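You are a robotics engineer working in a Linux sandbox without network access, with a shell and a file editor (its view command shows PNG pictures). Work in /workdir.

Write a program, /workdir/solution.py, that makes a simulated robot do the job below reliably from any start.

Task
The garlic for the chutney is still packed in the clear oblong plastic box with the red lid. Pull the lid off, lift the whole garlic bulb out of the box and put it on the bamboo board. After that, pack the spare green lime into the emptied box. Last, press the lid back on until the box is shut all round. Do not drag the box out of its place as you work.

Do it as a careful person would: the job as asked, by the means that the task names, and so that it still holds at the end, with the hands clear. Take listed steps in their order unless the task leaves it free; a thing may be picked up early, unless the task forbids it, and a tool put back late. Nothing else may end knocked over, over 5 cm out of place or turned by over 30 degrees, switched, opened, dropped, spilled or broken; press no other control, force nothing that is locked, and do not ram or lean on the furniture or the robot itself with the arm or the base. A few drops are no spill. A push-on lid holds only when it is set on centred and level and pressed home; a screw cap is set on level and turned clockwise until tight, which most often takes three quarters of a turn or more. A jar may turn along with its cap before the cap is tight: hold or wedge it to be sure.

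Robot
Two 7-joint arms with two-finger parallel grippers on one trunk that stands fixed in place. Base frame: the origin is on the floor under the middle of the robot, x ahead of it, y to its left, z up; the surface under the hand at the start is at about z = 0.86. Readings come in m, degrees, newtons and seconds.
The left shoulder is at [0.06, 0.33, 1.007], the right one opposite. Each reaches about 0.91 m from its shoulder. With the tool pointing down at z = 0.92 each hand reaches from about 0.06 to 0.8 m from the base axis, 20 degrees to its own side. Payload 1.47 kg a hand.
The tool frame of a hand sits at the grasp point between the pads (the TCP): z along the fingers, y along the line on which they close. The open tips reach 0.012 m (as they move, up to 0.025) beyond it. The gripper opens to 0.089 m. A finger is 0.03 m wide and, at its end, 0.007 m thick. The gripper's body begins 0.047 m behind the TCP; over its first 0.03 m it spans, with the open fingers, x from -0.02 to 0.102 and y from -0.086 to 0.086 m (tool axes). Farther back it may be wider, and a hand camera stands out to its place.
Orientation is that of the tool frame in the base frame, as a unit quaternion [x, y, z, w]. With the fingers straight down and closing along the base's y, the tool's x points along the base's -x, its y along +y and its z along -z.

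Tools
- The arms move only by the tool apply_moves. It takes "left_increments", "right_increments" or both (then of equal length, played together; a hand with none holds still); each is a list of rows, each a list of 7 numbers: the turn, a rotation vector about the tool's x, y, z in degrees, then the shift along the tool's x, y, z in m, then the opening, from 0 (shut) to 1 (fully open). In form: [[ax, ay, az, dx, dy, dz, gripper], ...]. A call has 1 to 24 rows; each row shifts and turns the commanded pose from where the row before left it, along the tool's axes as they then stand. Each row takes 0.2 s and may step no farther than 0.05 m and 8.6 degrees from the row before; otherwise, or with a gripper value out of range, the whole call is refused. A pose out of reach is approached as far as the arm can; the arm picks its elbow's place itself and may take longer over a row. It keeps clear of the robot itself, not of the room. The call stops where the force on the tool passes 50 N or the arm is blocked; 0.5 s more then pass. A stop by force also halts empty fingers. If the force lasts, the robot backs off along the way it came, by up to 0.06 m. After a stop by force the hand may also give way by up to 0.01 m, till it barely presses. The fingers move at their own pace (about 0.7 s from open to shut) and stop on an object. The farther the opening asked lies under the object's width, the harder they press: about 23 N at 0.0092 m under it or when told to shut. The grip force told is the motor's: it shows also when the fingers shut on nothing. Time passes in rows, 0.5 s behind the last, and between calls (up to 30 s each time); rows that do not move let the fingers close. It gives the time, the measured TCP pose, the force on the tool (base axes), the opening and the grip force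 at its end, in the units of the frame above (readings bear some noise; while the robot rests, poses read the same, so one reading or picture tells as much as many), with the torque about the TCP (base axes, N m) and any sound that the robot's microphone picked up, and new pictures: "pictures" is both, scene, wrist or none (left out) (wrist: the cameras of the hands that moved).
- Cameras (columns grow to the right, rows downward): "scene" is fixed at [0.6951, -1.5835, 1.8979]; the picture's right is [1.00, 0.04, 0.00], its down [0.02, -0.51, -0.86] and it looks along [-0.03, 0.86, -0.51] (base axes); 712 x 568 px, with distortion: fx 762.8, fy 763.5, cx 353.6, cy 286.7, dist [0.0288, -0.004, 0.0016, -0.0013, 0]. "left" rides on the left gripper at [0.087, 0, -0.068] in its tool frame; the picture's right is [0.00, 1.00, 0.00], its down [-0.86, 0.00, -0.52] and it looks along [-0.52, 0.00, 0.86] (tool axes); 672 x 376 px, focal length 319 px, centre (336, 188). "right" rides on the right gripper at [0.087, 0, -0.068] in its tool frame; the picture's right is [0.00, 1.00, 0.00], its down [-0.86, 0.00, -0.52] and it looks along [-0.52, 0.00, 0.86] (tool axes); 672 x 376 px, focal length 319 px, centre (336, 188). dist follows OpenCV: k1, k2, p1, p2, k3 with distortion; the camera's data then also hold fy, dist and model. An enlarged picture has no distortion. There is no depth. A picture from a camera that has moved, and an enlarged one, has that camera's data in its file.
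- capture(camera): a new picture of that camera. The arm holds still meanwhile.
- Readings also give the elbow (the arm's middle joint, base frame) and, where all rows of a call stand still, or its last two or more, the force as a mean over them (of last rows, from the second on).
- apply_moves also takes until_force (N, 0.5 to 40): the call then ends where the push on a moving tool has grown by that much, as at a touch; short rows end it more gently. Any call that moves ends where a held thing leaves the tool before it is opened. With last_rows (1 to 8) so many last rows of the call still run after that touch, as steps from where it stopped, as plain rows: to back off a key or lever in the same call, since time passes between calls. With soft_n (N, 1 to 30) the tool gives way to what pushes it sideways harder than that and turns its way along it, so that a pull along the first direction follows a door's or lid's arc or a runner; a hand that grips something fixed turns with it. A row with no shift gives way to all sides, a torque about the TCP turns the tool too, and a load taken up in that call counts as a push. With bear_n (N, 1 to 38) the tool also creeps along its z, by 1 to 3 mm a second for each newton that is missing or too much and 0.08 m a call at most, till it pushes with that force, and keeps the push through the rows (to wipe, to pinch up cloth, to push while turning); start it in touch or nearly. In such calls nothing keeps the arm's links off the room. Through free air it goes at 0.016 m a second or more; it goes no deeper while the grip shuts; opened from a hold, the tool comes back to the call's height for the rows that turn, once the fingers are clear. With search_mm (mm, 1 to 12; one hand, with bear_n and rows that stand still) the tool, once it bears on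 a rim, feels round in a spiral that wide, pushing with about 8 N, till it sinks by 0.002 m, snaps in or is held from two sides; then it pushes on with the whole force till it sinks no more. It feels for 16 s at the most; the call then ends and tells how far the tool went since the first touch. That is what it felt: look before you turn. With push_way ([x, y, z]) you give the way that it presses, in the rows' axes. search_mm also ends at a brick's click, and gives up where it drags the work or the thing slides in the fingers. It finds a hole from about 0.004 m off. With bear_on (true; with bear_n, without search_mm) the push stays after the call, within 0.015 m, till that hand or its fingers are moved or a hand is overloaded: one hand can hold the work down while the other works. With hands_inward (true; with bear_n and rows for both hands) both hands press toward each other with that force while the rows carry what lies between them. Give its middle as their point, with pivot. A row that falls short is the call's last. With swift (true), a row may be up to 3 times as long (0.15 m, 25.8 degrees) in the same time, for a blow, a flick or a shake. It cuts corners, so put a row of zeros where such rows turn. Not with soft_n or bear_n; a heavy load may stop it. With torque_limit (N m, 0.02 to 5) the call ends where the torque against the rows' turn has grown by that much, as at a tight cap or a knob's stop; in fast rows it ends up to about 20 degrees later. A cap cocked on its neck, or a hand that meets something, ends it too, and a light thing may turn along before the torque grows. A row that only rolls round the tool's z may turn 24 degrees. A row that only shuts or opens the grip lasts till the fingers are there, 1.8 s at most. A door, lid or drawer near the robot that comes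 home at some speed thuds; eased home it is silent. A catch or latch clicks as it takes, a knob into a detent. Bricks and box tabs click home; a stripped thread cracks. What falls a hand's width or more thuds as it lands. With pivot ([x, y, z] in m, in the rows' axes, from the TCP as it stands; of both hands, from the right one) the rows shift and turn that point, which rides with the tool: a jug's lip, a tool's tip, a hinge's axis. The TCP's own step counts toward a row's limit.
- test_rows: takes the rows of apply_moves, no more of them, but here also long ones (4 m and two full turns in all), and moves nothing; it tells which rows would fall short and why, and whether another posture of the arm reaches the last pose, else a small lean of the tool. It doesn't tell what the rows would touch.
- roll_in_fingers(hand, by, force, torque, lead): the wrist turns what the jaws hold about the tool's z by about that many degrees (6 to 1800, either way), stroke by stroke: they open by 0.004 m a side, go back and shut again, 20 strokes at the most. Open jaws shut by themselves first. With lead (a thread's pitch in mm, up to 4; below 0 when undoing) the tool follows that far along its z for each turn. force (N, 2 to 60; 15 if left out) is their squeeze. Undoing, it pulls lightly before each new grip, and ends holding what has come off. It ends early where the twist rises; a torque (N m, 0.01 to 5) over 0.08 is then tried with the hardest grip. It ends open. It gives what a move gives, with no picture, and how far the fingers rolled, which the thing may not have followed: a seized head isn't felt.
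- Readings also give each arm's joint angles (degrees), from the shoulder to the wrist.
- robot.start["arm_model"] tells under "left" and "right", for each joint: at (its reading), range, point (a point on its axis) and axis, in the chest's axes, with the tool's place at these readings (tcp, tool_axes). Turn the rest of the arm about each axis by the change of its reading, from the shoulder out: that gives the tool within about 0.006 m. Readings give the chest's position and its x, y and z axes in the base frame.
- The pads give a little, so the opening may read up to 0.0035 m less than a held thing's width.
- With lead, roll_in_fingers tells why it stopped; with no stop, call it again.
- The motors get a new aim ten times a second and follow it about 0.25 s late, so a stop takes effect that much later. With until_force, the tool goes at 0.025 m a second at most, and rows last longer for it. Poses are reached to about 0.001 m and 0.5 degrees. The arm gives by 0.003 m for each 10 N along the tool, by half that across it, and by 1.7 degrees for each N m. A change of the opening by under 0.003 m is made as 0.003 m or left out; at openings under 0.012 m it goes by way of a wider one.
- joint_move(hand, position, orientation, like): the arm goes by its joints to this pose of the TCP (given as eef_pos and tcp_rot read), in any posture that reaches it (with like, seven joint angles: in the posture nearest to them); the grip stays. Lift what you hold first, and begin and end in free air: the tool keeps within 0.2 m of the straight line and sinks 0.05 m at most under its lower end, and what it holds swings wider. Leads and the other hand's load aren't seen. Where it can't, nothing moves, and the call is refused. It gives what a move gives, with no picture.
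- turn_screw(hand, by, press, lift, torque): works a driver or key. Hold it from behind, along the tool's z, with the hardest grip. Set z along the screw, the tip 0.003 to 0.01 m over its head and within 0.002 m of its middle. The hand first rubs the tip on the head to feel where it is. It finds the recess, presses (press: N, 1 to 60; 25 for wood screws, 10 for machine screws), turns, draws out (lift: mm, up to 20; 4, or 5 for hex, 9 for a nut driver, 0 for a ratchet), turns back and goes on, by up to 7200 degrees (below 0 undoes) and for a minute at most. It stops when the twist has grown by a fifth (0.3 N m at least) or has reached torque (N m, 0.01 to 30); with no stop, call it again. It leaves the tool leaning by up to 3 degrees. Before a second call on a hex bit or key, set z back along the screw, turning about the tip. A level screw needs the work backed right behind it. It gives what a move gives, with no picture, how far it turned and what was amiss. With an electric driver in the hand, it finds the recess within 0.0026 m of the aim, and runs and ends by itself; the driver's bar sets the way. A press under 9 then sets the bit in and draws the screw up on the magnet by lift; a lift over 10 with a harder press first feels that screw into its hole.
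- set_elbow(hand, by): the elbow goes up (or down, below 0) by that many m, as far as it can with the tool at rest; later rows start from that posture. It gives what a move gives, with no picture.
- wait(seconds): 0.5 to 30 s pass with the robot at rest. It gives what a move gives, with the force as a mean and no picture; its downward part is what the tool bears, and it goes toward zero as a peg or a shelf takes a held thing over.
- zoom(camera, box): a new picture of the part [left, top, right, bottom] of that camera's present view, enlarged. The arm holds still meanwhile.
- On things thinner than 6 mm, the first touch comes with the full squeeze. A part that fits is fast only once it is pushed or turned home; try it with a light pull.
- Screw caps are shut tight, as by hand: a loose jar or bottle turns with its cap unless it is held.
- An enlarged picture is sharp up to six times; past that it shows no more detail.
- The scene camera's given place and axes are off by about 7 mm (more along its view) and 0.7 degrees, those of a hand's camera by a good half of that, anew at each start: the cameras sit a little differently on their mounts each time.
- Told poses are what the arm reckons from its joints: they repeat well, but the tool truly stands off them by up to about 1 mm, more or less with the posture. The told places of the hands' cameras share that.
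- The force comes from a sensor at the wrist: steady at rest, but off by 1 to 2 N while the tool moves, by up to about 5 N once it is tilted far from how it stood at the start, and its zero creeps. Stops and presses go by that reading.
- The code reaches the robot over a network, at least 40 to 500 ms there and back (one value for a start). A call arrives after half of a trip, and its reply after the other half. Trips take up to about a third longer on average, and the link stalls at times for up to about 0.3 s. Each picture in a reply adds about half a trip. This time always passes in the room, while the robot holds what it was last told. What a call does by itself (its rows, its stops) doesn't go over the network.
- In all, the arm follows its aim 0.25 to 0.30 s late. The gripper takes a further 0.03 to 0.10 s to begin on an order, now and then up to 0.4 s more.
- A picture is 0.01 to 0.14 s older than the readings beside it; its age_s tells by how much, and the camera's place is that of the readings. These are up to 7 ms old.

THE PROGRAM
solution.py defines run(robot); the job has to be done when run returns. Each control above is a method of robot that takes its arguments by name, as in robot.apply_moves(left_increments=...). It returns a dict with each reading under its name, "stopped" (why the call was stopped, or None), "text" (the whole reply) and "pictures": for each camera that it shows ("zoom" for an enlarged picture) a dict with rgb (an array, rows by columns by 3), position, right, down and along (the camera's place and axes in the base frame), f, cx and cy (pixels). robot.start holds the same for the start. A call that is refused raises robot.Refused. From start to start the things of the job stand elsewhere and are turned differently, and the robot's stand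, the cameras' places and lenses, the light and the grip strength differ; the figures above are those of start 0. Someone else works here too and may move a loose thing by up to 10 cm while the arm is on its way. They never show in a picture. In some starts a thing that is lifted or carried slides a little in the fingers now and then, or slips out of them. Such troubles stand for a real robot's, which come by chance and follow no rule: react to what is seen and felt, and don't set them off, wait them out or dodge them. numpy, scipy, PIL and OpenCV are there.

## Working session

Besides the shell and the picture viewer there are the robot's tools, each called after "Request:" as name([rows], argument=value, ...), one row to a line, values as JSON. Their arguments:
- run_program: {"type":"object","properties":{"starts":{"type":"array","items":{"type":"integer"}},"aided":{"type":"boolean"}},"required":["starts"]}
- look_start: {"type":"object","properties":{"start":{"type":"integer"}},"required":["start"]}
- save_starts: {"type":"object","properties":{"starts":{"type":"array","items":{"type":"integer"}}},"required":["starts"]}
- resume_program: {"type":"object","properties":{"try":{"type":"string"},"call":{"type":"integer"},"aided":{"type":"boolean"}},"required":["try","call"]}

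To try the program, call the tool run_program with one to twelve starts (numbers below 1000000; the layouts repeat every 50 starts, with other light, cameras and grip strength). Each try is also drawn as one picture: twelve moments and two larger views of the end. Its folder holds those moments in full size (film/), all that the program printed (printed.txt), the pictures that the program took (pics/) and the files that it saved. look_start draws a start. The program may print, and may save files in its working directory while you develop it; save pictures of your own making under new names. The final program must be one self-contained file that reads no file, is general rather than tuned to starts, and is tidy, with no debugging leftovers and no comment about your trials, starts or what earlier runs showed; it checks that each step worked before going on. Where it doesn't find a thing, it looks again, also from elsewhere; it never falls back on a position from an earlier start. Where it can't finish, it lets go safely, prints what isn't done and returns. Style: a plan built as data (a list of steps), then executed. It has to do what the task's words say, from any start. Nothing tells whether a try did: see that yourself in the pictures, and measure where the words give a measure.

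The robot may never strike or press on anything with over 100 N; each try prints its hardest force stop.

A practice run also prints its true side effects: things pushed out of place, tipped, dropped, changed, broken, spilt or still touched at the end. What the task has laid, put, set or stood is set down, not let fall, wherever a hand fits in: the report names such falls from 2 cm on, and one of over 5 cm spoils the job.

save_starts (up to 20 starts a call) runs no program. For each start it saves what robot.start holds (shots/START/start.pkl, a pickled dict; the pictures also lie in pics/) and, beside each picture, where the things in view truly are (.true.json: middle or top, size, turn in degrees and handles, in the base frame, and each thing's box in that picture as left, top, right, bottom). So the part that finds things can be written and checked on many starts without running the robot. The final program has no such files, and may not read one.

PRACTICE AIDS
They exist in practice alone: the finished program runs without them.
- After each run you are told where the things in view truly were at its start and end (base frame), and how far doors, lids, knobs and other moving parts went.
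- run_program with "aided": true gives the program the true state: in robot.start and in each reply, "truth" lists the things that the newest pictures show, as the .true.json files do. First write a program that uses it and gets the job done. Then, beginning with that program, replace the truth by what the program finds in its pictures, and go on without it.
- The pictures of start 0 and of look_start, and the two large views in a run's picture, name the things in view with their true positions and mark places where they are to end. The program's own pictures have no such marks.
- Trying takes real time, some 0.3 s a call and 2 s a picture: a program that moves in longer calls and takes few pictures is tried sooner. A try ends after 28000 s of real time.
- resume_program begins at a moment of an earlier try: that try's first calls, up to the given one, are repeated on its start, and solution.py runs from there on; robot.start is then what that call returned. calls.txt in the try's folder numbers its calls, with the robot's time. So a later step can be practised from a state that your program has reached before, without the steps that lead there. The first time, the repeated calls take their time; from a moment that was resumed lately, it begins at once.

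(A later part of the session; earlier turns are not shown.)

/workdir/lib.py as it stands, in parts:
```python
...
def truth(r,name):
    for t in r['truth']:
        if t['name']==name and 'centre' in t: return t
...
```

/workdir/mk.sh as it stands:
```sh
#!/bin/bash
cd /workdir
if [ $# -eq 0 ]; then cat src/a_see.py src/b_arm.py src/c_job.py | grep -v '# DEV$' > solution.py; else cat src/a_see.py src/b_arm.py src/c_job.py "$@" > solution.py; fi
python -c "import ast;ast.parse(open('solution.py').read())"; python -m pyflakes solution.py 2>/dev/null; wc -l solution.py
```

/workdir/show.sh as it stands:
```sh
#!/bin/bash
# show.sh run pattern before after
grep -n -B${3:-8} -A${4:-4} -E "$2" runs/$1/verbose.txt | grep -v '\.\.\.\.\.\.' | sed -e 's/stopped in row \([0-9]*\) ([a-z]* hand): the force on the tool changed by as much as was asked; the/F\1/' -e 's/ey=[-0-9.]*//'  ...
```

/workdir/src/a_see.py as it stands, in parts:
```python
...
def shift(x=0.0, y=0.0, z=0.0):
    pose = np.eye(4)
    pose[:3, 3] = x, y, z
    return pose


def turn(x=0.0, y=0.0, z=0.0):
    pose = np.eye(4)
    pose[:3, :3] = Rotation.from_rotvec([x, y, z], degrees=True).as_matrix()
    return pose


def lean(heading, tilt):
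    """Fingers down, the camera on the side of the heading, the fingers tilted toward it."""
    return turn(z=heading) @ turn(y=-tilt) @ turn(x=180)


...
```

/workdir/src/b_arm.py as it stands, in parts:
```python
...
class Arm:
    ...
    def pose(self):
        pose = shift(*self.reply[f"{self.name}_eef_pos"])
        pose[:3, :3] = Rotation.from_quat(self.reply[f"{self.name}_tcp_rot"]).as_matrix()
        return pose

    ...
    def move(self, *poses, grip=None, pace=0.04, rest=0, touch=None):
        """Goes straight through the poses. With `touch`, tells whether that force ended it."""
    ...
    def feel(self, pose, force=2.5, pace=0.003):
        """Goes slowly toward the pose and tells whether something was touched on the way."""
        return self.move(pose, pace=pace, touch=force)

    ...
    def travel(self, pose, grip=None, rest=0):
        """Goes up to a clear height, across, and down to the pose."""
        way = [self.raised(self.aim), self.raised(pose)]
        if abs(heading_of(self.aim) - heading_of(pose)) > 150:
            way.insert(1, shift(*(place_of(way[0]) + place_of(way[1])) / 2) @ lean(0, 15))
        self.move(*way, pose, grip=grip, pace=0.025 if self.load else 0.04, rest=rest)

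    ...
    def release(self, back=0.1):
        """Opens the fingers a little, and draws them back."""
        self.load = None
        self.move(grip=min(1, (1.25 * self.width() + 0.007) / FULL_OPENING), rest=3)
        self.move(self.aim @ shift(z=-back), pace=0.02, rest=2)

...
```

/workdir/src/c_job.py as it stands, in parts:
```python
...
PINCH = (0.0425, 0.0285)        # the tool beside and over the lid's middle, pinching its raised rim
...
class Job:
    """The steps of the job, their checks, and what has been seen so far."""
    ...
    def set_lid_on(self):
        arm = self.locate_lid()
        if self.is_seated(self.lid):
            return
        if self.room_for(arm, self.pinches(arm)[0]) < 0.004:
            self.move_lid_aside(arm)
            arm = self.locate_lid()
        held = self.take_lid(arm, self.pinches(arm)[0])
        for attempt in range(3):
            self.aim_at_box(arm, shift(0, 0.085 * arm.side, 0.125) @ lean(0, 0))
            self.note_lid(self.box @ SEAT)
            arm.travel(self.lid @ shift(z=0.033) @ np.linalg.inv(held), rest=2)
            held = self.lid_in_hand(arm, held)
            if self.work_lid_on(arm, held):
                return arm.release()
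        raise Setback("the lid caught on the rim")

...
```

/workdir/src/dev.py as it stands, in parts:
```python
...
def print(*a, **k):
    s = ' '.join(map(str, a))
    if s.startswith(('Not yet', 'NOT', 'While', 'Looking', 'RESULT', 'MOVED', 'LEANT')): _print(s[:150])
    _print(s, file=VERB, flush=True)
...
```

```bash
cd /workdir && ./show.sh 019_start18 'Not yet' 10 14 230; ./show.sh 019_start17 'Not yet' 10 3 230
```

```text
39-      TRUE food box [0.48, 0.03, 0.89] -> [0.481, 0.031, 0.89] 0.0 0
40-      TRUE lid [0.48, 0.03, 0.919] -> [0.481, 0.032, 0.919] 0.0 0
41-    40 t=88.2 open_box/take_lid r p=[0.4426, -0.0093, 0.972] hd=0.3 tl=0.3 F=[-0.3, 0.2, -0.9] w=0.012   
42-      TRUE food box [0.481, 0.031, 0.89] -> [0.48, 0.03, 0.89] 0.0 0
43-      TRUE lid [0.481, 0.032, 0.919] -> [0.48, 0.033, 0.943] 0.0 0
44-      lid [0.4781 0.0361 0.9427] [-0.37  0.13  0.61] [0.07]
45-    42 t=91.2 open_box/lay_lid/set_down/travel r p=[0.4178, -0.1685, 0.9804] hd=-0.1 tl=0.5 F=[-0.1, 0.2, -0.7] w=0.012   
46-      TRUE lid [0.48, 0.033, 0.943] -> [0.455, -0.126, 0.952] 0.0 1
47-    43 t=95.4 open_box/lay_lid/set_down/feel r p=[0.418, -0.1678, 0.9118] hd=-0.1 tl=0.6 F=[-0.3, 0.1, -0.1] w=0.0  STOP stopped in row 18 (right hand): the held thing left the tool; the commanded pose is now th 
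48-      TRUE lid [0.455, -0.126, 0.952] -> [0.456, -0.122, 0.878] -1.0 0
49:Not yet done: pull the lid off (the load slipped out of the right hand)
50-    44 t=96.5 withdraw/let_go r p=[0.418, -0.1678, 0.9176] hd=-0.1 tl=0.5 F=[-0.6, 0.1, -0.4] w=0.0   
51-    45 t=98.2 withdraw/let_go/release r p=[0.418, -0.1677, 0.9175] hd=-0.1 tl=0.5 F=[-0.5, 0.3, -0.4] w=0.008   
52-    46 t=100.0 withdraw/let_go/release r p=[0.4177, -0.1679, 0.9779] hd=-0.1 tl=0.5 F=[0.0, 0.3, -0.2] w=0.008   
53-    47 t=101.3 withdraw/let_go/park r p=[0.4177, -0.1687, 1.0399] hd=-0.1 tl=0.5 F=[-0.2, 0.3, -0.2] w=0.008   
54-    48 t=102.8 withdraw/let_go/park/swing r p=[0.4498, -0.3615, 1.1105] hd=0.0 tl=0.5 F=[-0.3, 0.2, -0.4] w=0.008   
55-    49 t=104.4 withdraw/release_box l p=[0.4231, 0.0303, 0.886] hd=-0.2 tl=67.7 F=[0.0, 0.1, 0.2] w=0.0883   
56-    50 t=107.5 withdraw/release_box l p=[0.3568, 0.031, 1.0204] hd=-0.3 tl=67.6 F=[0.0, 0.2, 0.0] w=0.0883   
57-    51 t=108.6 withdraw/release_box/park l p=[0.3567, 0.0312, 1.0407] hd=-0.2 tl=67.6 F=[-0.1, 0.1, 0.0] w=0.0883   
58-    52 t=112.0 withdraw/release_box/park/swing l p=[0.5302, 0.2904, 1.1104] hd=0.0 tl=0.2 F=[-0.1, 0.3, 0.2] w=0.0883   
59-    53 t=114.6 locate_lid/sight_lid/look_at/travel r p=[0.4493, -0.1213, 1.0383] hd=-0.1 tl=7.4 F=[-0.4, 0.4, -0.5] w=0.0883   
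60-    55 t=118.2 open_box/locate_lid/look_at/travel r p=[0.4503, -0.1261, 1.0093] hd=69.9 tl=4.8 F=[-0.3, 0.0, -0.6] w=0.0883   
61-      lid [ 0.4547 -0.1193  0.8791] [ 0.47  0.06 -1.01] [0.17, 0.16]
62-      lid [ 0.4547 -0.1192  0.879 ] [ 0.    0.   -1.02] [0.16, 0.17]
63-    57 t=122.0 locate_lid/sight_lid/look_at/travel r p=[0.4488, -0.118, 1.0388] hd=0.1 tl=8.2 F=[-0.6, 0.0, -0.9] w=0.0883   
--
87-    76 t=160.2 unpack_garlic/lay/set_down/release l p=[0.6694, 0.0633, 1.003] hd=-23.5 tl=5.0 F=[0.0, 0.3, 0.2] w=0.0748   
88-    77 t=162.4 garlic_is_on_board/search/look_at/travel l p=[0.588, 0.0617, 1.0921] hd=-0.3 tl=34.2 F=[0.1, -0.1, 0.0] w=0.0888   
89-      ball garlic [0.6739 0.0582 0.898 ]
90-Done: put the garlic on the board
91-    79 t=165.7 find_ball/search/look_at/travel l p=[0.4988, 0.3024, 1.1072] hd=-0.1 tl=1.3 F=[0.1, -0.2, -0.1] w=0.0888   
92-      ball lime [0.5333 0.4523 0.884 ]
93-    81 t=170.3 pack_lime/take/travel l p=[0.5334, 0.3847, 0.9668] hd=89.9 tl=40.1 F=[0.0, 0.1, 0.2] w=0.0799   
94-      ball lime [0.5332 0.4538 0.884 ]
95-    83 t=171.9 pack_lime/take l p=[0.534, 0.4079, 0.9404] hd=89.9 tl=40.1 F=[0.1, -0.1, 0.8] w=0.0799   
96-    84 t=174.8 pack_lime/take/feel l p=[0.5337, 0.4359, 0.9079] hd=89.9 tl=40.1 F=[0.0, 0.1, 0.2] w=0.0799  STOP F10  
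97:Not yet done: pack the lime into the box (the fingers met something on their way to the lime)
98-    85 t=176.5 withdraw/let_go/release l p=[0.5339, 0.4357, 0.9081] hd=89.9 tl=40.1 F=[-0.2, 0.2, 0.1] w=0.0888   
99-    86 t=178.3 withdraw/let_go/release l p=[0.5338, 0.3969, 0.9533] hd=89.9 tl=40.1 F=[0.1, 0.1, -0.1] w=0.0888   
100-    87 t=179.8 withdraw/let_go/park l p=[0.5335, 0.3964, 1.0392] hd=89.9 tl=40.0 F=[0.0, 0.0, -0.1] w=0.0888   
101-    88 t=182.9 withdraw/let_go/park/swing l p=[0.5303, 0.2898, 1.1109] hd=0.1 tl=0.3 F=[0.2, 0.1, 0.1] w=0.0888   
102-    89 t=184.4 find_ball/search/look_at/travel l p=[0.4981, 0.302, 1.105] hd=0.1 tl=1.3 F=[0.2, -0.3, 0.1] w=0.0888   
103-      ball lime [0.5334 0.4523 0.884 ]
104-    91 t=188.6 pack_lime/take/travel l p=[0.5135, 0.3795, 0.9591] hd=74.7 tl=45.0 F=[0.1, -0.1, 0.2] w=0.0799   
105-      ball lime [0.5331 0.4538 0.884 ]
106-    93 t=190.4 pack_lime/take l p=[0.5198, 0.4056, 0.9341] hd=74.9 tl=45.1 F=[0.4, 0.1, 0.0] w=0.0799   
107-    94 t=193.8 pack_lime/take/feel l p=[0.5314, 0.4499, 0.8888] hd=74.7 tl=45.0 F=[0.2, 0.0, 0.1] w=0.0799   
108-      TIP [0.1475 0.4803 1.2837] corner x -0.12
109-    95 t=195.9 pack_lime/take/grasp l p=[0.5316, 0.4495, 0.8893] hd=74.8 tl=45.2 F=[0.0, -0.4, 2.3] w=0.0456   
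110-      TIP [0.1469 0.4802 1.284 ] corner x -0.12
111-    96 t=198.4 pack_lime/take l p=[0.5105, 0.3713, 0.9699] hd=74.8 tl=45.2 F=[0.0, 0.0, -0.5] w=0.0452   
112-      lid [ 0.5051 -0.176   0.8787] [ 0.   0.  -0.4] [0.1, 0.16]
113-    93 t=183.9 set_lid_on/take_lid/travel r p=[0.5056, -0.1336, 0.937] hd=-0.5 tl=0.0 F=[0.7, -0.2, 0.4] w=0.0351   
114-      lid [ 0.5053 -0.1762  0.8787] [ 0.05  0.09 -0.36] [0.21]
115-    95 t=185.4 set_lid_on/take_lid r p=[0.5052, -0.1335, 0.9153] hd=-0.5 tl=0.0 F=[0.1, -0.5, 0.7] w=0.0351   
116-    96 t=187.4 set_lid_on/take_lid/feel r p=[0.5058, -0.1334, 0.9071] hd=-0.5 tl=0.0 F=[0.1, -0.5, 1.0] w=0.0351  STOP F7  
117-    97 t=188.3 set_lid_on/take_lid r p=[0.5057, -0.1333, 0.9081] hd=-0.5 tl=0.0 F=[0.5, -0.5, 0.3] w=0.0351   
118-    98 t=190.1 set_lid_on/take_lid/grasp r p=[0.5058, -0.1333, 0.9082] hd=-0.5 tl=0.0 F=[0.4, -0.4, 0.5] w=0.0119   
119-      TRUE lid [0.505, -0.174, 0.878] -> [0.505, -0.176, 0.878] -1.0 0
120-    99 t=193.4 set_lid_on/take_lid r p=[0.5054, -0.1331, 0.9317] hd=-0.5 tl=0.0 F=[0.3, -0.4, 0.5] w=0.0  STOP stopped in row 12 (right hand): the held thing left the tool; the commanded pose is now th 
121-      TRUE lid [0.505, -0.176, 0.878] -> [0.504, -0.168, 0.878] -1.0 0
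122:Not yet done: set the lid on the box (the load slipped out of the right hand)
123-   100 t=194.3 withdraw/let_go r p=[0.5053, -0.1331, 0.9379] hd=-0.5 tl=0.2 F=[0.2, -0.7, 0.3] w=0.0   
124-   101 t=195.9 withdraw/let_go/release r p=[0.5052, -0.1331, 0.9378] hd=-0.5 tl=0.0 F=[0.1, -0.8, 0.4] w=0.0081   
125-   102 t=197.6 withdraw/let_go/release r p=[0.505, -0.1332, 0.9978] hd=-0.5 tl=0.0 F=[0.0, -0.5, 0.6] w=0.0081   
```

```bash
cd /workdir && python - <<'E'
s=open('src/c_job.py').read()
s=s.replace("return arm.release()","return arm.release(back=0.04)")
open('src/c_job.py','w').write(s)
E
./mk.sh src/dev.py
```

```text
1072 solution.py
```

Request:
run_program(starts=[23,24,25,26,27,29,69,71,72,58], aided=true)

```text
start 23: the program ran to its end; ended at 240 s after 134 calls; force stops 0; side effects: none; picture: runs/020_start23/film.png
truly, at the start (base frame, m): food box middle [0.53, 0.03, 0.89], turned 0.0 degrees; garlic bulb middle [0.529, 0.029, 0.89], turned -90.0 degrees; bamboo board middle [0.813, -0.115, 0.869], turned -94.0 degrees; lime middle [0.504, 0.454, 0.884]; food box top [0.53, 0.03, 0.864], turned 0.0 degrees; lid middle [0.53, 0.03, 0.919], turned 0.0 degrees
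truly, at the end (base frame, m): food box middle [0.532, 0.026, 0.89], turned -1.0 degrees; garlic bulb middle [0.725, 0.06, 0.904], turned 157.0 degrees; bamboo board middle [0.813, -0.115, 0.869], turned -94.0 degrees; lime middle [0.526, 0.023, 0.888]; food box top [0.532, 0.026, 0.864], turned -1.0 degrees; garlic clove middle [0.682, 0.242, 0.87], turned -142.0 degrees; garlic clove middle [0.688, 0.279, 0.87], turned 126.0 degrees; small steel plate middle [0.71, 0.255, 0.868], turned -90.0 degrees; garlic clove middle [0.714, 0.223, 0.87], turned -90.0 degrees; garlic clove middle [0.725, 0.28, 0.87], turned 94.0 degrees; small steel bowl middle [0.68, 0.435, 0.88], turned -90.0 degrees; garlic clove middle [0.74, 0.249, 0.87], turned 2.0 degrees; lid middle [0.532, 0.026, 0.919], turned -1.0 degrees; small steel bowl middle [0.77, 0.38, 0.88], turned -90.0 degrees; small steel bowl middle [0.78, 0.48, 0.88], turned -90.0 degrees; rock salt cup middle [0.703, -0.565, 0.882], turned -90.0 degrees
Not yet done: pull the lid off (the load slipped out of the right hand)

start 24: the program ran to its end; ended at 249 s after 134 calls; force stops 0; side effects: none; picture: runs/020_start24/film.png
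truly, at the start (base frame, m): food box middle [0.58, -0.02, 0.89], turned 0.0 degrees; garlic bulb middle [0.579, -0.021, 0.89], turned -90.0 degrees; bamboo board middle [0.863, -0.165, 0.869], turned -94.0 degrees; lime middle [0.589, 0.264, 0.884]; food box top [0.58, -0.02, 0.864], turned 0.0 degrees; lid middle [0.58, -0.02, 0.919], turned 0.0 degrees
truly, at the end (base frame, m): food box middle [0.581, -0.023, 0.89], turned -1.0 degrees; garlic bulb middle [0.785, 0.006, 0.904], turned 155.0 degrees; bamboo board middle [0.863, -0.165, 0.869], turned -94.0 degrees; lime middle [0.578, -0.031, 0.889]; food box top [0.581, -0.023, 0.864], turned -1.0 degrees; small steel bowl middle [0.73, 0.385, 0.88], turned -90.0 degrees; garlic clove middle [0.738, 0.228, 0.87], turned 126.0 degrees; garlic clove middle [0.732, 0.192, 0.87], turned -142.0 degrees; small steel plate middle [0.76, 0.205, 0.868], turned -90.0 degrees; garlic clove middle [0.775, 0.23, 0.87], turned 94.0 degrees; garlic clove middle [0.764, 0.173, 0.87], turned -90.0 degrees; garlic clove middle [0.79, 0.199, 0.87], turned 2.0 degrees; lid middle [0.581, -0.023, 0.919], turned -1.0 degrees; small steel bowl middle [0.82, 0.33, 0.88], turned -90.0 degrees; small steel bowl middle [0.83, 0.43, 0.88], turned -90.0 degrees
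truly, parts that move: top left counter drawer slides from 0 (shut) to 705 (open) mm: 0 at the start, 0 to 0 on the way, 0 at the end
Not yet done: pull the lid off (the load slipped out of the right hand)

start 25: the program ran to its end; ended at 228 s after 127 calls; force stops 0; side effects: none; picture: runs/020_start25/film.png
truly, at the start (base frame, m): food box middle [0.53, -0.02, 0.89], turned 0.0 degrees; garlic bulb middle [0.529, -0.021, 0.89], turned -90.0 degrees; bamboo board middle [0.813, -0.165, 0.869], turned -94.0 degrees; lime middle [0.573, 0.216, 0.884]; food box top [0.53, -0.02, 0.864], turned 0.0 degrees; lid middle [0.53, -0.02, 0.919], turned 0.0 degrees; garlic clove middle [0.682, 0.192, 0.87], turned -142.0 degrees
truly, at the end (base frame, m): food box middle [0.531, -0.022, 0.89], turned -1.0 degrees; garlic bulb middle [0.729, 0.007, 0.904], turned 152.0 degrees; bamboo board middle [0.813, -0.165, 0.869], turned -94.0 degrees; lime middle [0.531, -0.022, 0.888]; food box top [0.531, -0.022, 0.864], turned -1.0 degrees; small steel bowl middle [0.68, 0.385, 0.88], turned -90.0 degrees; garlic clove middle [0.688, 0.229, 0.87], turned 126.0 degrees; garlic clove middle [0.682, 0.192, 0.87], turned -142.0 degrees; small steel plate middle [0.71, 0.205, 0.868], turned -90.0 degrees; small steel bowl middle [0.77, 0.33, 0.88], turned -90.0 degrees; lid middle [0.531, -0.022, 0.919], turned -1.0 degrees; small steel bowl middle [0.78, 0.43, 0.88], turned -90.0 degrees; stone mortar middle [0.87, 0.2, 0.896], turned -90.0 degrees; top left counter drawer middle [0.703, 0.189, 0.741], slid to 0.0 (shut 0.0, open 0.705); turmeric cup middle [0.742, -0.561, 0.882], turned -90.0 degrees; rock salt cup middle [0.703, -0.615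, 0.882], turned -90.0 degrees
truly, parts that move: top left counter drawer slides from 0 (shut) to 705 (open) mm: 0 at the start, 0 to 0 on the way, 0 at the end

start 26: the program ran to its end; ended at 250 s after 127 calls; force stops 0; side effects: none; picture: runs/020_start26/film.png
truly, at the start (base frame, m): food box middle [0.53, 0.03, 0.89], turned 0.0 degrees; garlic bulb middle [0.529, 0.029, 0.89], turned -90.0 degrees; bamboo board middle [0.813, -0.115, 0.869], turned -94.0 degrees; lime middle [0.448, 0.419, 0.884]; food box top [0.53, 0.03, 0.864], turned 0.0 degrees; lid middle [0.53, 0.03, 0.919], turned 0.0 degrees; garlic clove middle [0.682, 0.242, 0.87], turned -142.0 degrees; garlic clove middle [0.688, 0.279, 0.87], turned 126.0 degrees; garlic clove middle [0.714, 0.223, 0.87], turned -90.0 degrees
truly, at the end (base frame, m): food box middle [0.53, 0.027, 0.89], turned -1.0 degrees; garlic bulb middle [0.72, 0.061, 0.904], turned 158.0 degrees; bamboo board middle [0.813, -0.115, 0.869], turned -94.0 degrees; lime middle [0.544, 0.02, 0.887]; food box top [0.53, 0.027, 0.864], turned -1.0 degrees; garlic clove middle [0.682, 0.242, 0.87], turned -142.0 degrees; garlic clove middle [0.688, 0.279, 0.87], turned 126.0 degrees; small steel plate middle [0.71, 0.255, 0.868], turned -90.0 degrees; garlic clove middle [0.714, 0.223, 0.87], turned -90.0 degrees; garlic clove middle [0.725, 0.281, 0.87], turned 94.0 degrees; small steel bowl middle [0.68, 0.435, 0.88], turned -90.0 degrees; garlic clove middle [0.74, 0.249, 0.87], turned 2.0 degrees; lid middle [0.53, 0.027, 0.919], turned -1.0 degrees; small steel bowl middle [0.77, 0.38, 0.88], turned -90.0 degrees; small steel bowl middle [0.78, 0.48, 0.88], turned -90.0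 degrees; rock salt cup middle [0.703, -0.565, 0.882], turned -90.0 degrees

start 27: the program ran to its end; ended at 322 s after 152 calls; force stops 0; side effects: none; picture: runs/020_start27/film.png
truly, at the start (base frame, m): food box middle [0.48, -0.02, 0.89], turned 0.0 degrees; garlic bulb middle [0.479, -0.021, 0.89], turned -90.0 degrees; bamboo board middle [0.763, -0.165, 0.869], turned -94.0 degrees; lime middle [0.354, 0.116, 0.884]; food box top [0.48, -0.02, 0.864], turned 0.0 degrees; lid middle [0.48, -0.02, 0.919], turned 0.0 degrees; garlic clove middle [0.632, 0.192, 0.87], turned -142.0 degrees
truly, at the end (base frame, m): food box middle [0.478, -0.024, 0.89], turned 2.0 degrees; garlic bulb middle [0.673, 0.01, 0.904], turned 153.0 degrees; bamboo board middle [0.763, -0.165, 0.869], turned -94.0 degrees; lime middle [0.479, -0.029, 0.888]; food box top [0.478, -0.024, 0.864], turned 2.0 degrees; small steel bowl middle [0.63, 0.385, 0.88], turned -90.0 degrees; garlic clove middle [0.675, 0.231, 0.87], turned 94.0 degrees; small steel plate middle [0.66, 0.205, 0.868], turned -90.0 degrees; garlic clove middle [0.69, 0.199, 0.87], turned 2.0 degrees; small steel bowl middle [0.72, 0.33, 0.88], turned -90.0 degrees; small steel bowl middle [0.73, 0.43, 0.88], turned -90.0 degrees; lid middle [0.478, -0.024, 0.919], turned 2.0 degrees; stone mortar middle [0.82, 0.2, 0.896], turned -90.0 degrees; turmeric cup middle [0.692, -0.561, 0.882], turned -90.0 degrees; tempering pan middle [0.712, -0.219, 0.917], turned -90.0 degrees; steel spoon middle [0.777, -0.25, 0.93], turned -84.0 degrees
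Not yet done: set the lid on the box (the load slipped out of the right hand)

start 29: the program ran to its end; ended at 224 s after 127 calls; force stops 0; side effects: none; picture: runs/020_start29/film.png
truly, at the start (base frame, m): food box middle [0.53, -0.02, 0.89], turned 0.0 degrees; garlic bulb middle [0.529, -0.021, 0.89], turned -90.0 degrees; bamboo board middle [0.813, -0.165, 0.869], turned -94.0 degrees; lime middle [0.379, 0.205, 0.884]; food box top [0.53, -0.02, 0.864], turned 0.0 degrees; lid middle [0.53, -0.02, 0.919], turned 0.0 degrees
truly, at the end (base frame, m): food box middle [0.531, -0.024, 0.89], turned -1.0 degrees; garlic bulb middle [0.728, 0.009, 0.904], turned 153.0 degrees; bamboo board middle [0.813, -0.165, 0.869], turned -94.0 degrees; lime middle [0.53, -0.025, 0.888]; food box top [0.531, -0.024, 0.864], turned -1.0 degrees; small steel bowl middle [0.68, 0.385, 0.88], turned -90.0 degrees; garlic clove middle [0.688, 0.229, 0.87], turned 126.0 degrees; garlic clove middle [0.682, 0.192, 0.87], turned -142.0 degrees; garlic clove middle [0.725, 0.231, 0.87], turned 94.0 degrees; small steel plate middle [0.71, 0.205, 0.868], turned -90.0 degrees; garlic clove middle [0.714, 0.173, 0.87], turned -90.0 degrees; garlic clove middle [0.74, 0.199, 0.87], turned 2.0 degrees; small steel bowl middle [0.77, 0.33, 0.88], turned -90.0 degrees; lid middle [0.531, -0.024, 0.919], turned -1.0 degrees; small steel bowl middle [0.78, 0.43, 0.88], turned -90.0 degrees; stone mortar middle [0.87, 0.2, 0.896], turned -90.0 degrees
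truly, parts that move: top left counter drawer slides from 0 (shut) to 705 (open) mm: 0 at the start, 0 to 0 on the way, 0 at the end

start 69: the program ran to its end; ended at 224 s after 127 calls; force stops 0; side effects: none; picture: runs/020_start69/film.png
truly, at the start (base frame, m): food box middle [0.43, -0.02, 0.89], turned 0.0 degrees; garlic bulb middle [0.429, -0.021, 0.89], turned -90.0 degrees; bamboo board middle [0.713, -0.165, 0.869], turned -94.0 degrees; lime middle [0.407, 0.451, 0.884]; food box top [0.43, -0.02, 0.864], turned 0.0 degrees; lid middle [0.43, -0.02, 0.919], turned 0.0 degrees; garlic clove middle [0.582, 0.192, 0.87], turned -142.0 degrees; garlic clove middle [0.588, 0.229, 0.87], turned 126.0 degrees; garlic clove middle [0.614, 0.173, 0.87], turned -90.0 degrees; small steel plate middle [0.61, 0.205, 0.868], turned -90.0 degrees; garlic clove middle [0.625, 0.231, 0.87], turned 94.0 degrees; garlic clove middle [0.64, 0.199, 0.87], turned 2.0 degrees; small steel bowl middle [0.58, 0.385, 0.88], turned -90.0 degrees
truly, at the end (base frame, m): food box middle [0.43, -0.024, 0.89], turned 0.0 degrees; garlic bulb middle [0.622, 0.01, 0.904], turned 151.0 degrees; bamboo board middle [0.713, -0.165, 0.869], turned -94.0 degrees; lime middle [0.422, -0.03, 0.888]; food box top [0.43, -0.024, 0.864], turned 0.0 degrees; garlic clove middle [0.588, 0.229, 0.87], turned 126.0 degrees; small steel bowl middle [0.58, 0.385, 0.88], turned -90.0 degrees; garlic clove middle [0.582, 0.192, 0.87], turned -142.0 degrees; garlic clove middle [0.625, 0.231, 0.87], turned 94.0 degrees; small steel plate middle [0.61, 0.205, 0.868], turned -90.0 degrees; small steel bowl middle [0.67, 0.33, 0.88], turned -90.0 degrees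; garlic clove middle [0.64, 0.199, 0.87], turned 2.0 degrees; garlic clove middle [0.614, 0.173, 0.87], turned -90.0 degrees; small steel bowl middle [0.68, 0.43, 0.88], turned -90.0 degrees; stone mortar middle [0.77, 0.2, 0.896], turned -90.0 degrees; tempering pan middle [0.662, -0.219, 0.917], turned -90.0 degrees

start 71: the program ran to its end; ended at 288 s after 139 calls; force stops 0; side effects: none; picture: runs/020_start71/film.png
truly, at the start (base frame, m): food box middle [0.53, -0.02, 0.89], turned 0.0 degrees; garlic bulb middle [0.529, -0.021, 0.89], turned -90.0 degrees; bamboo board middle [0.813, -0.165, 0.869], turned -94.0 degrees; lime middle [0.383, 0.019, 0.884]; food box top [0.53, -0.02, 0.864], turned 0.0 degrees; lid middle [0.53, -0.02, 0.919], turned 0.0 degrees
truly, at the end (base frame, m): food box middle [0.531, -0.025, 0.89], turned -1.0 degrees; garlic bulb middle [0.731, 0.006, 0.904], turned 155.0 degrees; bamboo board middle [0.813, -0.165, 0.869], turned -94.0 degrees; lime middle [0.532, -0.026, 0.888]; food box top [0.531, -0.025, 0.864], turned -1.0 degrees; small steel bowl middle [0.68, 0.385, 0.88], turned -90.0 degrees; garlic clove middle [0.688, 0.229, 0.87], turned 126.0 degrees; garlic clove middle [0.682, 0.192, 0.87], turned -142.0 degrees; garlic clove middle [0.725, 0.23, 0.87], turned 94.0 degrees; small steel plate middle [0.71, 0.205, 0.868], turned -90.0 degrees; garlic clove middle [0.714, 0.173, 0.87], turned -90.0 degrees; garlic clove middle [0.74, 0.199, 0.87], turned 2.0 degrees; small steel bowl middle [0.77, 0.33, 0.88], turned -90.0 degrees; lid middle [0.531, -0.025, 0.919], turned 0.0 degrees; small steel bowl middle [0.78, 0.43, 0.88], turned -90.0 degrees; stone mortar middle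 [0.87, 0.2, 0.896], turned -90.0 degrees

start 72: the program ran to its end; ended at 252 s after 127 calls; force stops 0; side effects: none; picture: runs/020_start72/film.png
truly, at the start (base frame, m): food box middle [0.48, 0.03, 0.89], turned 0.0 degrees; garlic bulb middle [0.479, 0.029, 0.89], turned -90.0 degrees; bamboo board middle [0.763, -0.115, 0.869], turned -94.0 degrees; lime middle [0.493, 0.507, 0.884]; food box top [0.48, 0.03, 0.864], turned 0.0 degrees; lid middle [0.48, 0.03, 0.919], turned 0.0 degrees; garlic clove middle [0.632, 0.242, 0.87], turned -142.0 degrees; garlic clove middle [0.638, 0.279, 0.87], turned 126.0 degrees; garlic clove middle [0.664, 0.223, 0.87], turned -90.0 degrees
truly, at the end (base frame, m): food box middle [0.481, 0.027, 0.89], turned -1.0 degrees; garlic bulb middle [0.673, 0.061, 0.904], turned 155.0 degrees; bamboo board middle [0.763, -0.115, 0.869], turned -94.0 degrees; lime middle [0.485, 0.025, 0.887]; food box top [0.481, 0.027, 0.864], turned -1.0 degrees; garlic clove middle [0.638, 0.279, 0.87], turned 126.0 degrees; garlic clove middle [0.632, 0.242, 0.87], turned -142.0 degrees; small steel plate middle [0.66, 0.255, 0.868], turned -90.0 degrees; garlic clove middle [0.675, 0.281, 0.87], turned 94.0 degrees; garlic clove middle [0.664, 0.223, 0.87], turned -90.0 degrees; garlic clove middle [0.69, 0.249, 0.87], turned 2.0 degrees; small steel bowl middle [0.63, 0.435, 0.88], turned -90.0 degrees; small steel bowl middle [0.72, 0.38, 0.88], turned -90.0 degrees; lid middle [0.481, 0.027, 0.919], turned -1.0 degrees; small steel bowl middle [0.73, 0.48, 0.88], turned -90.0 degrees; stone mortar middle [0.82, 0.25, 0.896], turned -90.0 degrees

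start 58: the program ran to its end; ended at 257 s after 127 calls; force stops 0; side effects: none; picture: runs/020_start58/film.png
truly, at the start (base frame, m): food box middle [0.38, 0.03, 0.89], turned 0.0 degrees; garlic bulb middle [0.379, 0.029, 0.89], turned -90.0 degrees; bamboo board middle [0.663, -0.115, 0.869], turned -94.0 degrees; lime middle [0.402, 0.496, 0.884]; food box top [0.38, 0.03, 0.864], turned 0.0 degrees; lid middle [0.38, 0.03, 0.919], turned 0.0 degrees; tempering pan middle [0.612, -0.169, 0.917], turned -90.0 degrees; garlic clove middle [0.532, 0.242, 0.87], turned -142.0 degrees; garlic clove middle [0.538, 0.279, 0.87], turned 126.0 degrees; steel spoon middle [0.677, -0.2, 0.93], turned -84.0 degrees; garlic clove middle [0.564, 0.223, 0.87], turned -90.0 degrees; small steel plate middle [0.56, 0.255, 0.868], turned -90.0 degrees; flowered dish middle [0.674, -0.147, 0.892], turned -90.0 degrees; garlic clove middle [0.575, 0.281, 0.87], turned 94.0 degrees; garlic clove middle [0.59, 0.249, 0.87], turned 2.0 degrees; small steel bowl middle [0.53, 0.435, 0.88], turned -90.0 degrees
truly, at the end (base frame, m): food box middle [0.38, 0.025, 0.89], turned -2.0 degrees; garlic bulb middle [0.575, 0.059, 0.904], turned 153.0 degrees; bamboo board middle [0.663, -0.115, 0.869], turned -94.0 degrees; lime middle [0.37, 0.023, 0.887]; food box top [0.38, 0.025, 0.864], turned -2.0 degrees; garlic clove middle [0.538, 0.279, 0.87], turned 126.0 degrees; garlic clove middle [0.532, 0.242, 0.87], turned -142.0 degrees; garlic clove middle [0.575, 0.281, 0.87], turned 94.0 degrees; small steel plate middle [0.56, 0.255, 0.868], turned -90.0 degrees; garlic clove middle [0.59, 0.249, 0.87], turned 2.0 degrees; garlic clove middle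 [0.564, 0.223, 0.87], turned -90.0 degrees; small steel bowl middle [0.62, 0.38, 0.88], turned -90.0 degrees; small steel bowl middle [0.53, 0.435, 0.88], turned -90.0 degrees; stone mortar middle [0.72, 0.25, 0.896], turned -90.0 degrees; turmeric cup middle [0.592, -0.511, 0.882], turned -90.0 degrees; small steel bowl middle [0.63, 0.48, 0.88], turned -90.0 degrees
```

```bash
cd /workdir && grep -h TIP runs/020_*/verbose.txt | sort | uniq -c | head; for r in runs/019_* runs/020_*; do echo $r $(grep -E '^      lid \[' $r/verbose.txt | sed -n '4p' | cut -c10-60) '|' $(grep -E '^      lid \[' $r/verbose.txt | tail -2 | cut -c10-60) $(grep -o 'heard: [a-z, ]*' $r/verbose.txt | cut -c8- | tr '\n' ' '); done; tail -22 runs/020_start29/verbose.txt | cut -c1-220; tail -3 runs/020_start29/calls.txt
```

```text
      1       TIP [0.0423 0.4839 1.2949] corner x -0.22
      1       TIP [0.1194 0.4779 1.2922] corner x -0.12
      1       TIP [0.1194 0.4782 1.292 ] corner x -0.12
runs/019_start12 [ 0.578 -0.0195 0.9189] [0. 0. 0.26] [0.33, | [ 0.5784 -0.0238 0.9193] [0.03 0.31 0.55] [0.1, 0 [ 0.5783 -0.0238 0.9193] [0. 0. 0.6] [0.1, 0.1] pop snap
runs/019_start13 [0.4816 0.031 0.9194] [0. 0. 0.02] [0.12, 0.1 | [0.4819 0.0277 0.9195] [ 0.47 0.07 -1.09] [0.1, 0 [0.4819 0.0278 0.9194] [ 0. 0. -1.09] [0.09, pop snap
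runs/019_start14 [ 0.4801 -0.0223 0.9196] [0. 0. 0.31] [0.12, | [ 0.4819 -0.0248 0.9196] [-0.29 0.07 -0.49] [0.1 [ 0.4819 -0.0249 0.9197] [ 0. 0. -0.47] [0.1 pop snap
runs/019_start15 [0.5273 0.0288 0.9194] [0. 0. 0.3] [0.12, 0.08] | [0.5272 0.0272 0.9195] [ 0.04 0.4 -0.79] [0.07, [0.527 0.0272 0.9195] [ 0. 0. -0.73] [0.08, pop snap
runs/019_start16 [0.5799 0.0281 0.9197] [ 0. 0. -0.04] [0.12, | [0.5805 0.0239 0.9195] [ 0.21 0.16 -1.01] [0.09, [0.5804 0.024 0.9194] [ 0. 0. -0.98] [0.09, pop snap
runs/019_start17 [ 0.5301 -0.022 0.9192] [ 0. 0. -0.28] [0.1 | [ 0.5326 -0.0237 0.9193] [ 0.35 0.39 -1.9 ] [0.1 [ 0.5324 -0.0237 0.9193] [ 0. 0. -1.85] [0.1 pop snap
runs/019_start18 [0.4785 0.0322 0.9196] [0. 0. 0.28] [0.11, 0.1 | [0.4789 0.0275 0.9196] [ 0.65 0.23 -0.79] [0.11, [0.4788 0.0276 0.9193] [ 0. 0. -0.75] [0.14, pop snap
runs/019_start20 [ 0.5832 -0.0227 0.9196] [ 0. 0. -0.23] [0.1 | [ 0.5846 -0.0246 0.9197] [ 0.29 0.02 -1. ] [0.2 [ 0.5845 -0.0245 0.9196] [ 0. 0. -0.99] [0.2 pop snap
runs/019_start5 [0.5794 0.0327 0.9195] [ 0. 0. -0.62] [0.15, | [0.5803 0.0281 0.9196] [ 0.78 0.15 -2.33] [0.11, [0.5802 0.0282 0.9194] [ 0. 0. -2.29] [0.11, pop snap
runs/019_start7 [0.581 0.0327 0.9193] [ 0. 0. -0.19] [0.15, | [0.5821 0.0282 0.9199] [ 0.79 0.15 -1.71] [0.22, [0.582 0.0283 0.9196] [ 0. 0. -1.66] [0.19, pop snap
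runs/020_start23 [0.5285 0.0316 0.9195] [ 0. 0. -0.08] [0.14, | [0.5302 0.0279 0.9197] [ 0.61 0.08 -1.13] [0.12, [0.5301 0.028 0.9195] [ 0. 0. -1.11] [0.11, pop snap
runs/020_start24 [ 0.5796 -0.0223 0.9196] [ 0. 0. -0.02] [0.1 | [ 0.5807 -0.0255 0.9196] [ 0.08 0.15 -0.75] [0.1 [ 0.5806 -0.0254 0.9196] [ 0. 0. -0.73] [0.1 pop snap
runs/020_start25 [ 0.5287 -0.0181 0.9197] [ 0. 0. -0.13] [0.2 | [ 0.53 -0.0202 0.9199] [ 0.22 0.23 -1.37] [0.1 [ 0.5298 -0.0202 0.9198] [ 0. 0. -1.32] [0.1 pop snap
runs/020_start26 [0.5329 0.0303 0.9196] [0. 0. 0.31] [0.25, 0.2 | [0.5325 0.027 0.9193] [ 0.48 0.22 -0.67] [0.09, [0.5324 0.0271 0.9192] [ 0. 0. -0.64] [0.12, pop snap
runs/020_start27 [ 0.4797 -0.0219 0.9194] [0. 0. 0.27] [0.14, | [ 0.478 -0.026 0.9196] [0. 0.06 1.86] [0.15, [ 0.4779 -0.026 0.9196] [0. 0. 1.87] [0.15, pop snap
runs/020_start29 [ 0.5333 -0.0203 0.9196] [0. 0. 0.23] [0.11, | [ 0.5345 -0.0243 0.9198] [ 0.74 0.16 -1.12] [0.1 [ 0.5344 -0.0242 0.9196] [ 0. 0. -1.1] [0.12, pop snap
runs/020_start58 [0.3791 0.0303 0.9198] [0. 0. 0.39] [0.15, 0.1 | [0.379 0.0258 0.9195] [ 0.12 0.17 -1.39] [0.1, 0 [0.3789 0.0258 0.9195] [ 0. 0. -1.36] [0.09, pop snap
runs/020_start69 [ 0.4294 -0.0181 0.9193] [0. 0. 0.12] [0.08, | [ 0.4293 -0.022 0.9195] [ 0.67 0.12 -0.05] [0.1 [ 0.4292 -0.0219 0.9193] [ 0. 0. -0.05] [0.1 pop snap
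runs/020_start71 [ 0.5289 -0.0219 0.9198] [ 0. 0. -0.22] [0.1 | [ 0.5301 -0.0264 0.9196] [ 0.19 0.05 -0.67] [0.1 [ 0.5301 -0.0264 0.9195] [ 0. 0. -0.66] [0.1 pop snap
runs/020_start72 [0.4789 0.0305 0.9195] [0. 0. 0.19] [0.14, 0.1 | [0.48 0.0273 0.9198] [ 0.71 0.12 -0.45] [0.15, [0.48 0.0274 0.9196] [ 0. 0. -0.44] [0.15, pop snap
   114 t=204.8 set_lid_on/release r p=[0.5334, 0.0199, 0.9962] hd=-0.6 tl=0.2 F=[-0.1, 0.1, -0.1] w=0.022 ey=-0.25  
   115 t=206.5 locate_lid/sight_lid/look_at/travel r p=[0.4908, -0.0227, 1.0762] hd=0.0 tl=21.1 F=[0.0, 0.1, -0.1] w=0.0888 ey=-0.30  
   117 t=209.5 lid_is_seated/locate_lid/look_at/travel r p=[0.5321, -0.0322, 1.0537] hd=70.0 tl=4.8 F=[0.1, -0.1, -0.1] w=0.0888 ey=-0.28  
      lid [ 0.535  -0.0235  0.9209] [ 1.06  0.12 -0.68] [0.12, 0.12]
      lid [ 0.5349 -0.0234  0.9206] [ 0.    0.   -0.66] [0.16, 0.22]
Done: set the lid on the box
   119 t=213.1 press_lid/travel r p=[0.5345, -0.0239, 0.9605] hd=-0.5 tl=0.2 F=[-0.2, 0.1, -0.2] w=0.0 ey=-0.26  
   120 t=213.9 press_lid r p=[0.5349, -0.0237, 0.952] hd=-0.5 tl=0.2 F=[-0.1, 0.1, -0.1] w=0.0 ey=-0.26  
   121 t=215.6 press_lid r p=[0.5377, -0.0219, 0.9488] hd=-0.5 tl=1.0 F=[-6.0, -3.4, 29.1] w=0.0 ey=-0.26  ['heard: snap']
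      TRUE food box [0.532, -0.023, 0.89] -> [0.535, -0.021, 0.89] -1.0 0
      TRUE lime [0.53, -0.024, 0.888] -> [0.533, -0.022, 0.888] None None
      TRUE lid [0.532, -0.023, 0.921] -> [0.535, -0.021, 0.919] -1.0 0
   122 t=217.1 press_lid r p=[0.5349, -0.0242, 0.9976] hd=-0.9 tl=0.1 F=[-0.1, 0.0, -0.3] w=0.0 ey=-0.26  
      TRUE food box [0.535, -0.021, 0.89] -> [0.531, -0.024, 0.89] -1.0 0
      TRUE lime [0.533, -0.022, 0.888] -> [0.53, -0.025, 0.888] None None
      TRUE lid [0.535, -0.021, 0.919] -> [0.531, -0.024, 0.919] -1.0 0
   123 t=218.7 locate_lid/sight_lid/look_at/travel r p=[0.491, -0.0239, 1.077] hd=0.1 tl=21.0 F=[-0.2, -0.1, -0.2] w=0.0888 ey=-0.30  
   125 t=221.8 lid_is_seated/locate_lid/look_at/travel r p=[0.5311, -0.0325, 1.0554] hd=70.0 tl=5.1 F=[-0.1, -0.1, 0.0] w=0.0888 ey=-0.28  
      lid [ 0.5345 -0.0243  0.9198] [ 0.74  0.16 -1.12] [0.12, 0.13]
      lid [ 0.5344 -0.0242  0.9196] [ 0.   0.  -1.1] [0.12, 0.2]
Done: press the lid home
   127 t=223.7 withdraw/let_go/park/swing r p=[0.4494, -0.3605, 1.1102] hd=-0.3 tl=0.3 F=[0.0, -0.1, 0.1] w=0.0888 ey=-0.33  
125 221.8 s apply_moves
126 221.9 s capture
127 223.7 s joint_move
```

```bash
cd /workdir && cat > src/x3.py <<'E'

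def RUN(robot):
    job = Job(robot); a = job.right
    lid = shift(0.5344, -0.0242, 0.9196) @ turn(z=-1.1)
    def height(x, y):
        p = lid @ shift(x, y, PINCH[1]) @ lean(0, 0)
        a.move(shift(z=0.012) @ p, grip=0, rest=2); a.feel(shift(z=-0.006) @ p, force=2, pace=0.001); z = a.pose()[2, 3]
        a.move(shift(z=0.012) @ p); return round(z, 4)
    a.travel(lid @ shift(z=0.05) @ lean(0, 0), grip=0, rest=3)
    spots = [(0.05, 0.02), (0.05, -0.02), (-0.05, -0.02), (-0.05, 0.02)]
    print('RESULT before', [height(*s) for s in spots])
    for x, y in spots:
        p = lid @ shift(x, y, PINCH[1]) @ lean(0, 0)
        a.move(shift(z=0.012) @ p); a.move(shift(z=0.004) @ p); a.move(shift(z=-0.021) @ p, pace=0.02, rest=3)
        print('RESULT', a.reply['right_ft_force'], job.sounds)
        a.move(shift(z=0.012) @ p, pace=0.02)
    print('RESULT after', [height(*s) for s in spots])
    for x, y in ((0.04, 1), (-0.04, -1)):
        p = lid @ shift(x, y * PINCH[0], PINCH[1]) @ lean(0, 0)
        a.travel(p @ shift(z=-0.03), grip=0.4, rest=2); a.move(p @ shift(z=-0.008)); a.feel(p @ shift(z=0.008), force=2, pace=0.002)
        a.move(a.aim @ shift(z=-0.0008)); a.move(grip=0, rest=3); q = a.aim
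        a.move(shift(z=0.012) @ q, pace=0.002, rest=2); print('RESULT lifted', robot.truth['food box']['centre'], robot.truth['lid']['centre'], job.sounds)
        a.move(q, pace=0.002); a.release(back=0.04)
E
./mk.sh src/dev.py src/x3.py
```

```text
1095 solution.py
```

Request:
resume_program(try="020_start29", call=127, aided=true)

```text
start 29: the program ran to its end; ended at 316 s after 59 calls; force stops 0; side effects: none; picture: runs/021_start29/film.png
truly, at the start (base frame, m): food box middle [0.53, -0.02, 0.89], turned 0.0 degrees; garlic bulb middle [0.529, -0.021, 0.89], turned -90.0 degrees; bamboo board middle [0.813, -0.165, 0.869], turned -94.0 degrees; lime middle [0.379, 0.205, 0.884]; food box top [0.53, -0.02, 0.864], turned 0.0 degrees; lid middle [0.53, -0.02, 0.919], turned 0.0 degrees
truly, at the end (base frame, m): food box middle [0.533, -0.024, 0.89], turned -1.0 degrees; garlic bulb middle [0.728, 0.009, 0.904], turned 153.0 degrees; bamboo board middle [0.813, -0.165, 0.869], turned -94.0 degrees; lime middle [0.532, -0.025, 0.888]; food box top [0.533, -0.024, 0.864], turned -1.0 degrees; lid middle [0.533, -0.024, 0.919], turned -1.0 degrees; small steel bowl middle [0.68, 0.385, 0.88], turned -90.0 degrees; garlic clove middle [0.688, 0.229, 0.87], turned 126.0 degrees; garlic clove middle [0.682, 0.192, 0.87], turned -142.0 degrees; garlic clove middle [0.725, 0.231, 0.87], turned 94.0 degrees; small steel plate middle [0.71, 0.205, 0.868], turned -90.0 degrees; garlic clove middle [0.714, 0.173, 0.87], turned -90.0 degrees; garlic clove middle [0.74, 0.199, 0.87], turned 2.0 degrees; small steel bowl middle [0.77, 0.33, 0.88], turned -90.0 degrees; tempering pan middle [0.762, -0.219, 0.917], turned -90.0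 degrees; flowered dish middle [0.824, -0.196, 0.892], turned -90.0 degrees
truly, parts that move: top left counter drawer slides from 0 (shut) to 705 (open) mm: 0 at the start, 0 to 0 on the way, 0 at the end
RESULT before [np.float64(0.9518), np.float64(0.953), np.float64(0.9495), np.float64(0.9493)]
RESULT [-1.3, -0.8, 27.7] ['snap']
RESULT [-4.9, -3.1, 28.7] ['snap']
RESULT [-4.9, -3.6, 30.6] ['snap']
RESULT [-3.7, -3.7, 29.7] ['snap']
RESULT after [np.float64(0.9524), np.float64(0.9528), np.float64(0.9493), np.float64(0.9493)]
RESULT lifted [0.533, -0.024, 0.902] [0.533, -0.024, 0.931] ['snap']
RESULT lifted [0.533, -0.024, 0.902] [0.533, -0.024, 0.931] ['snap']
```

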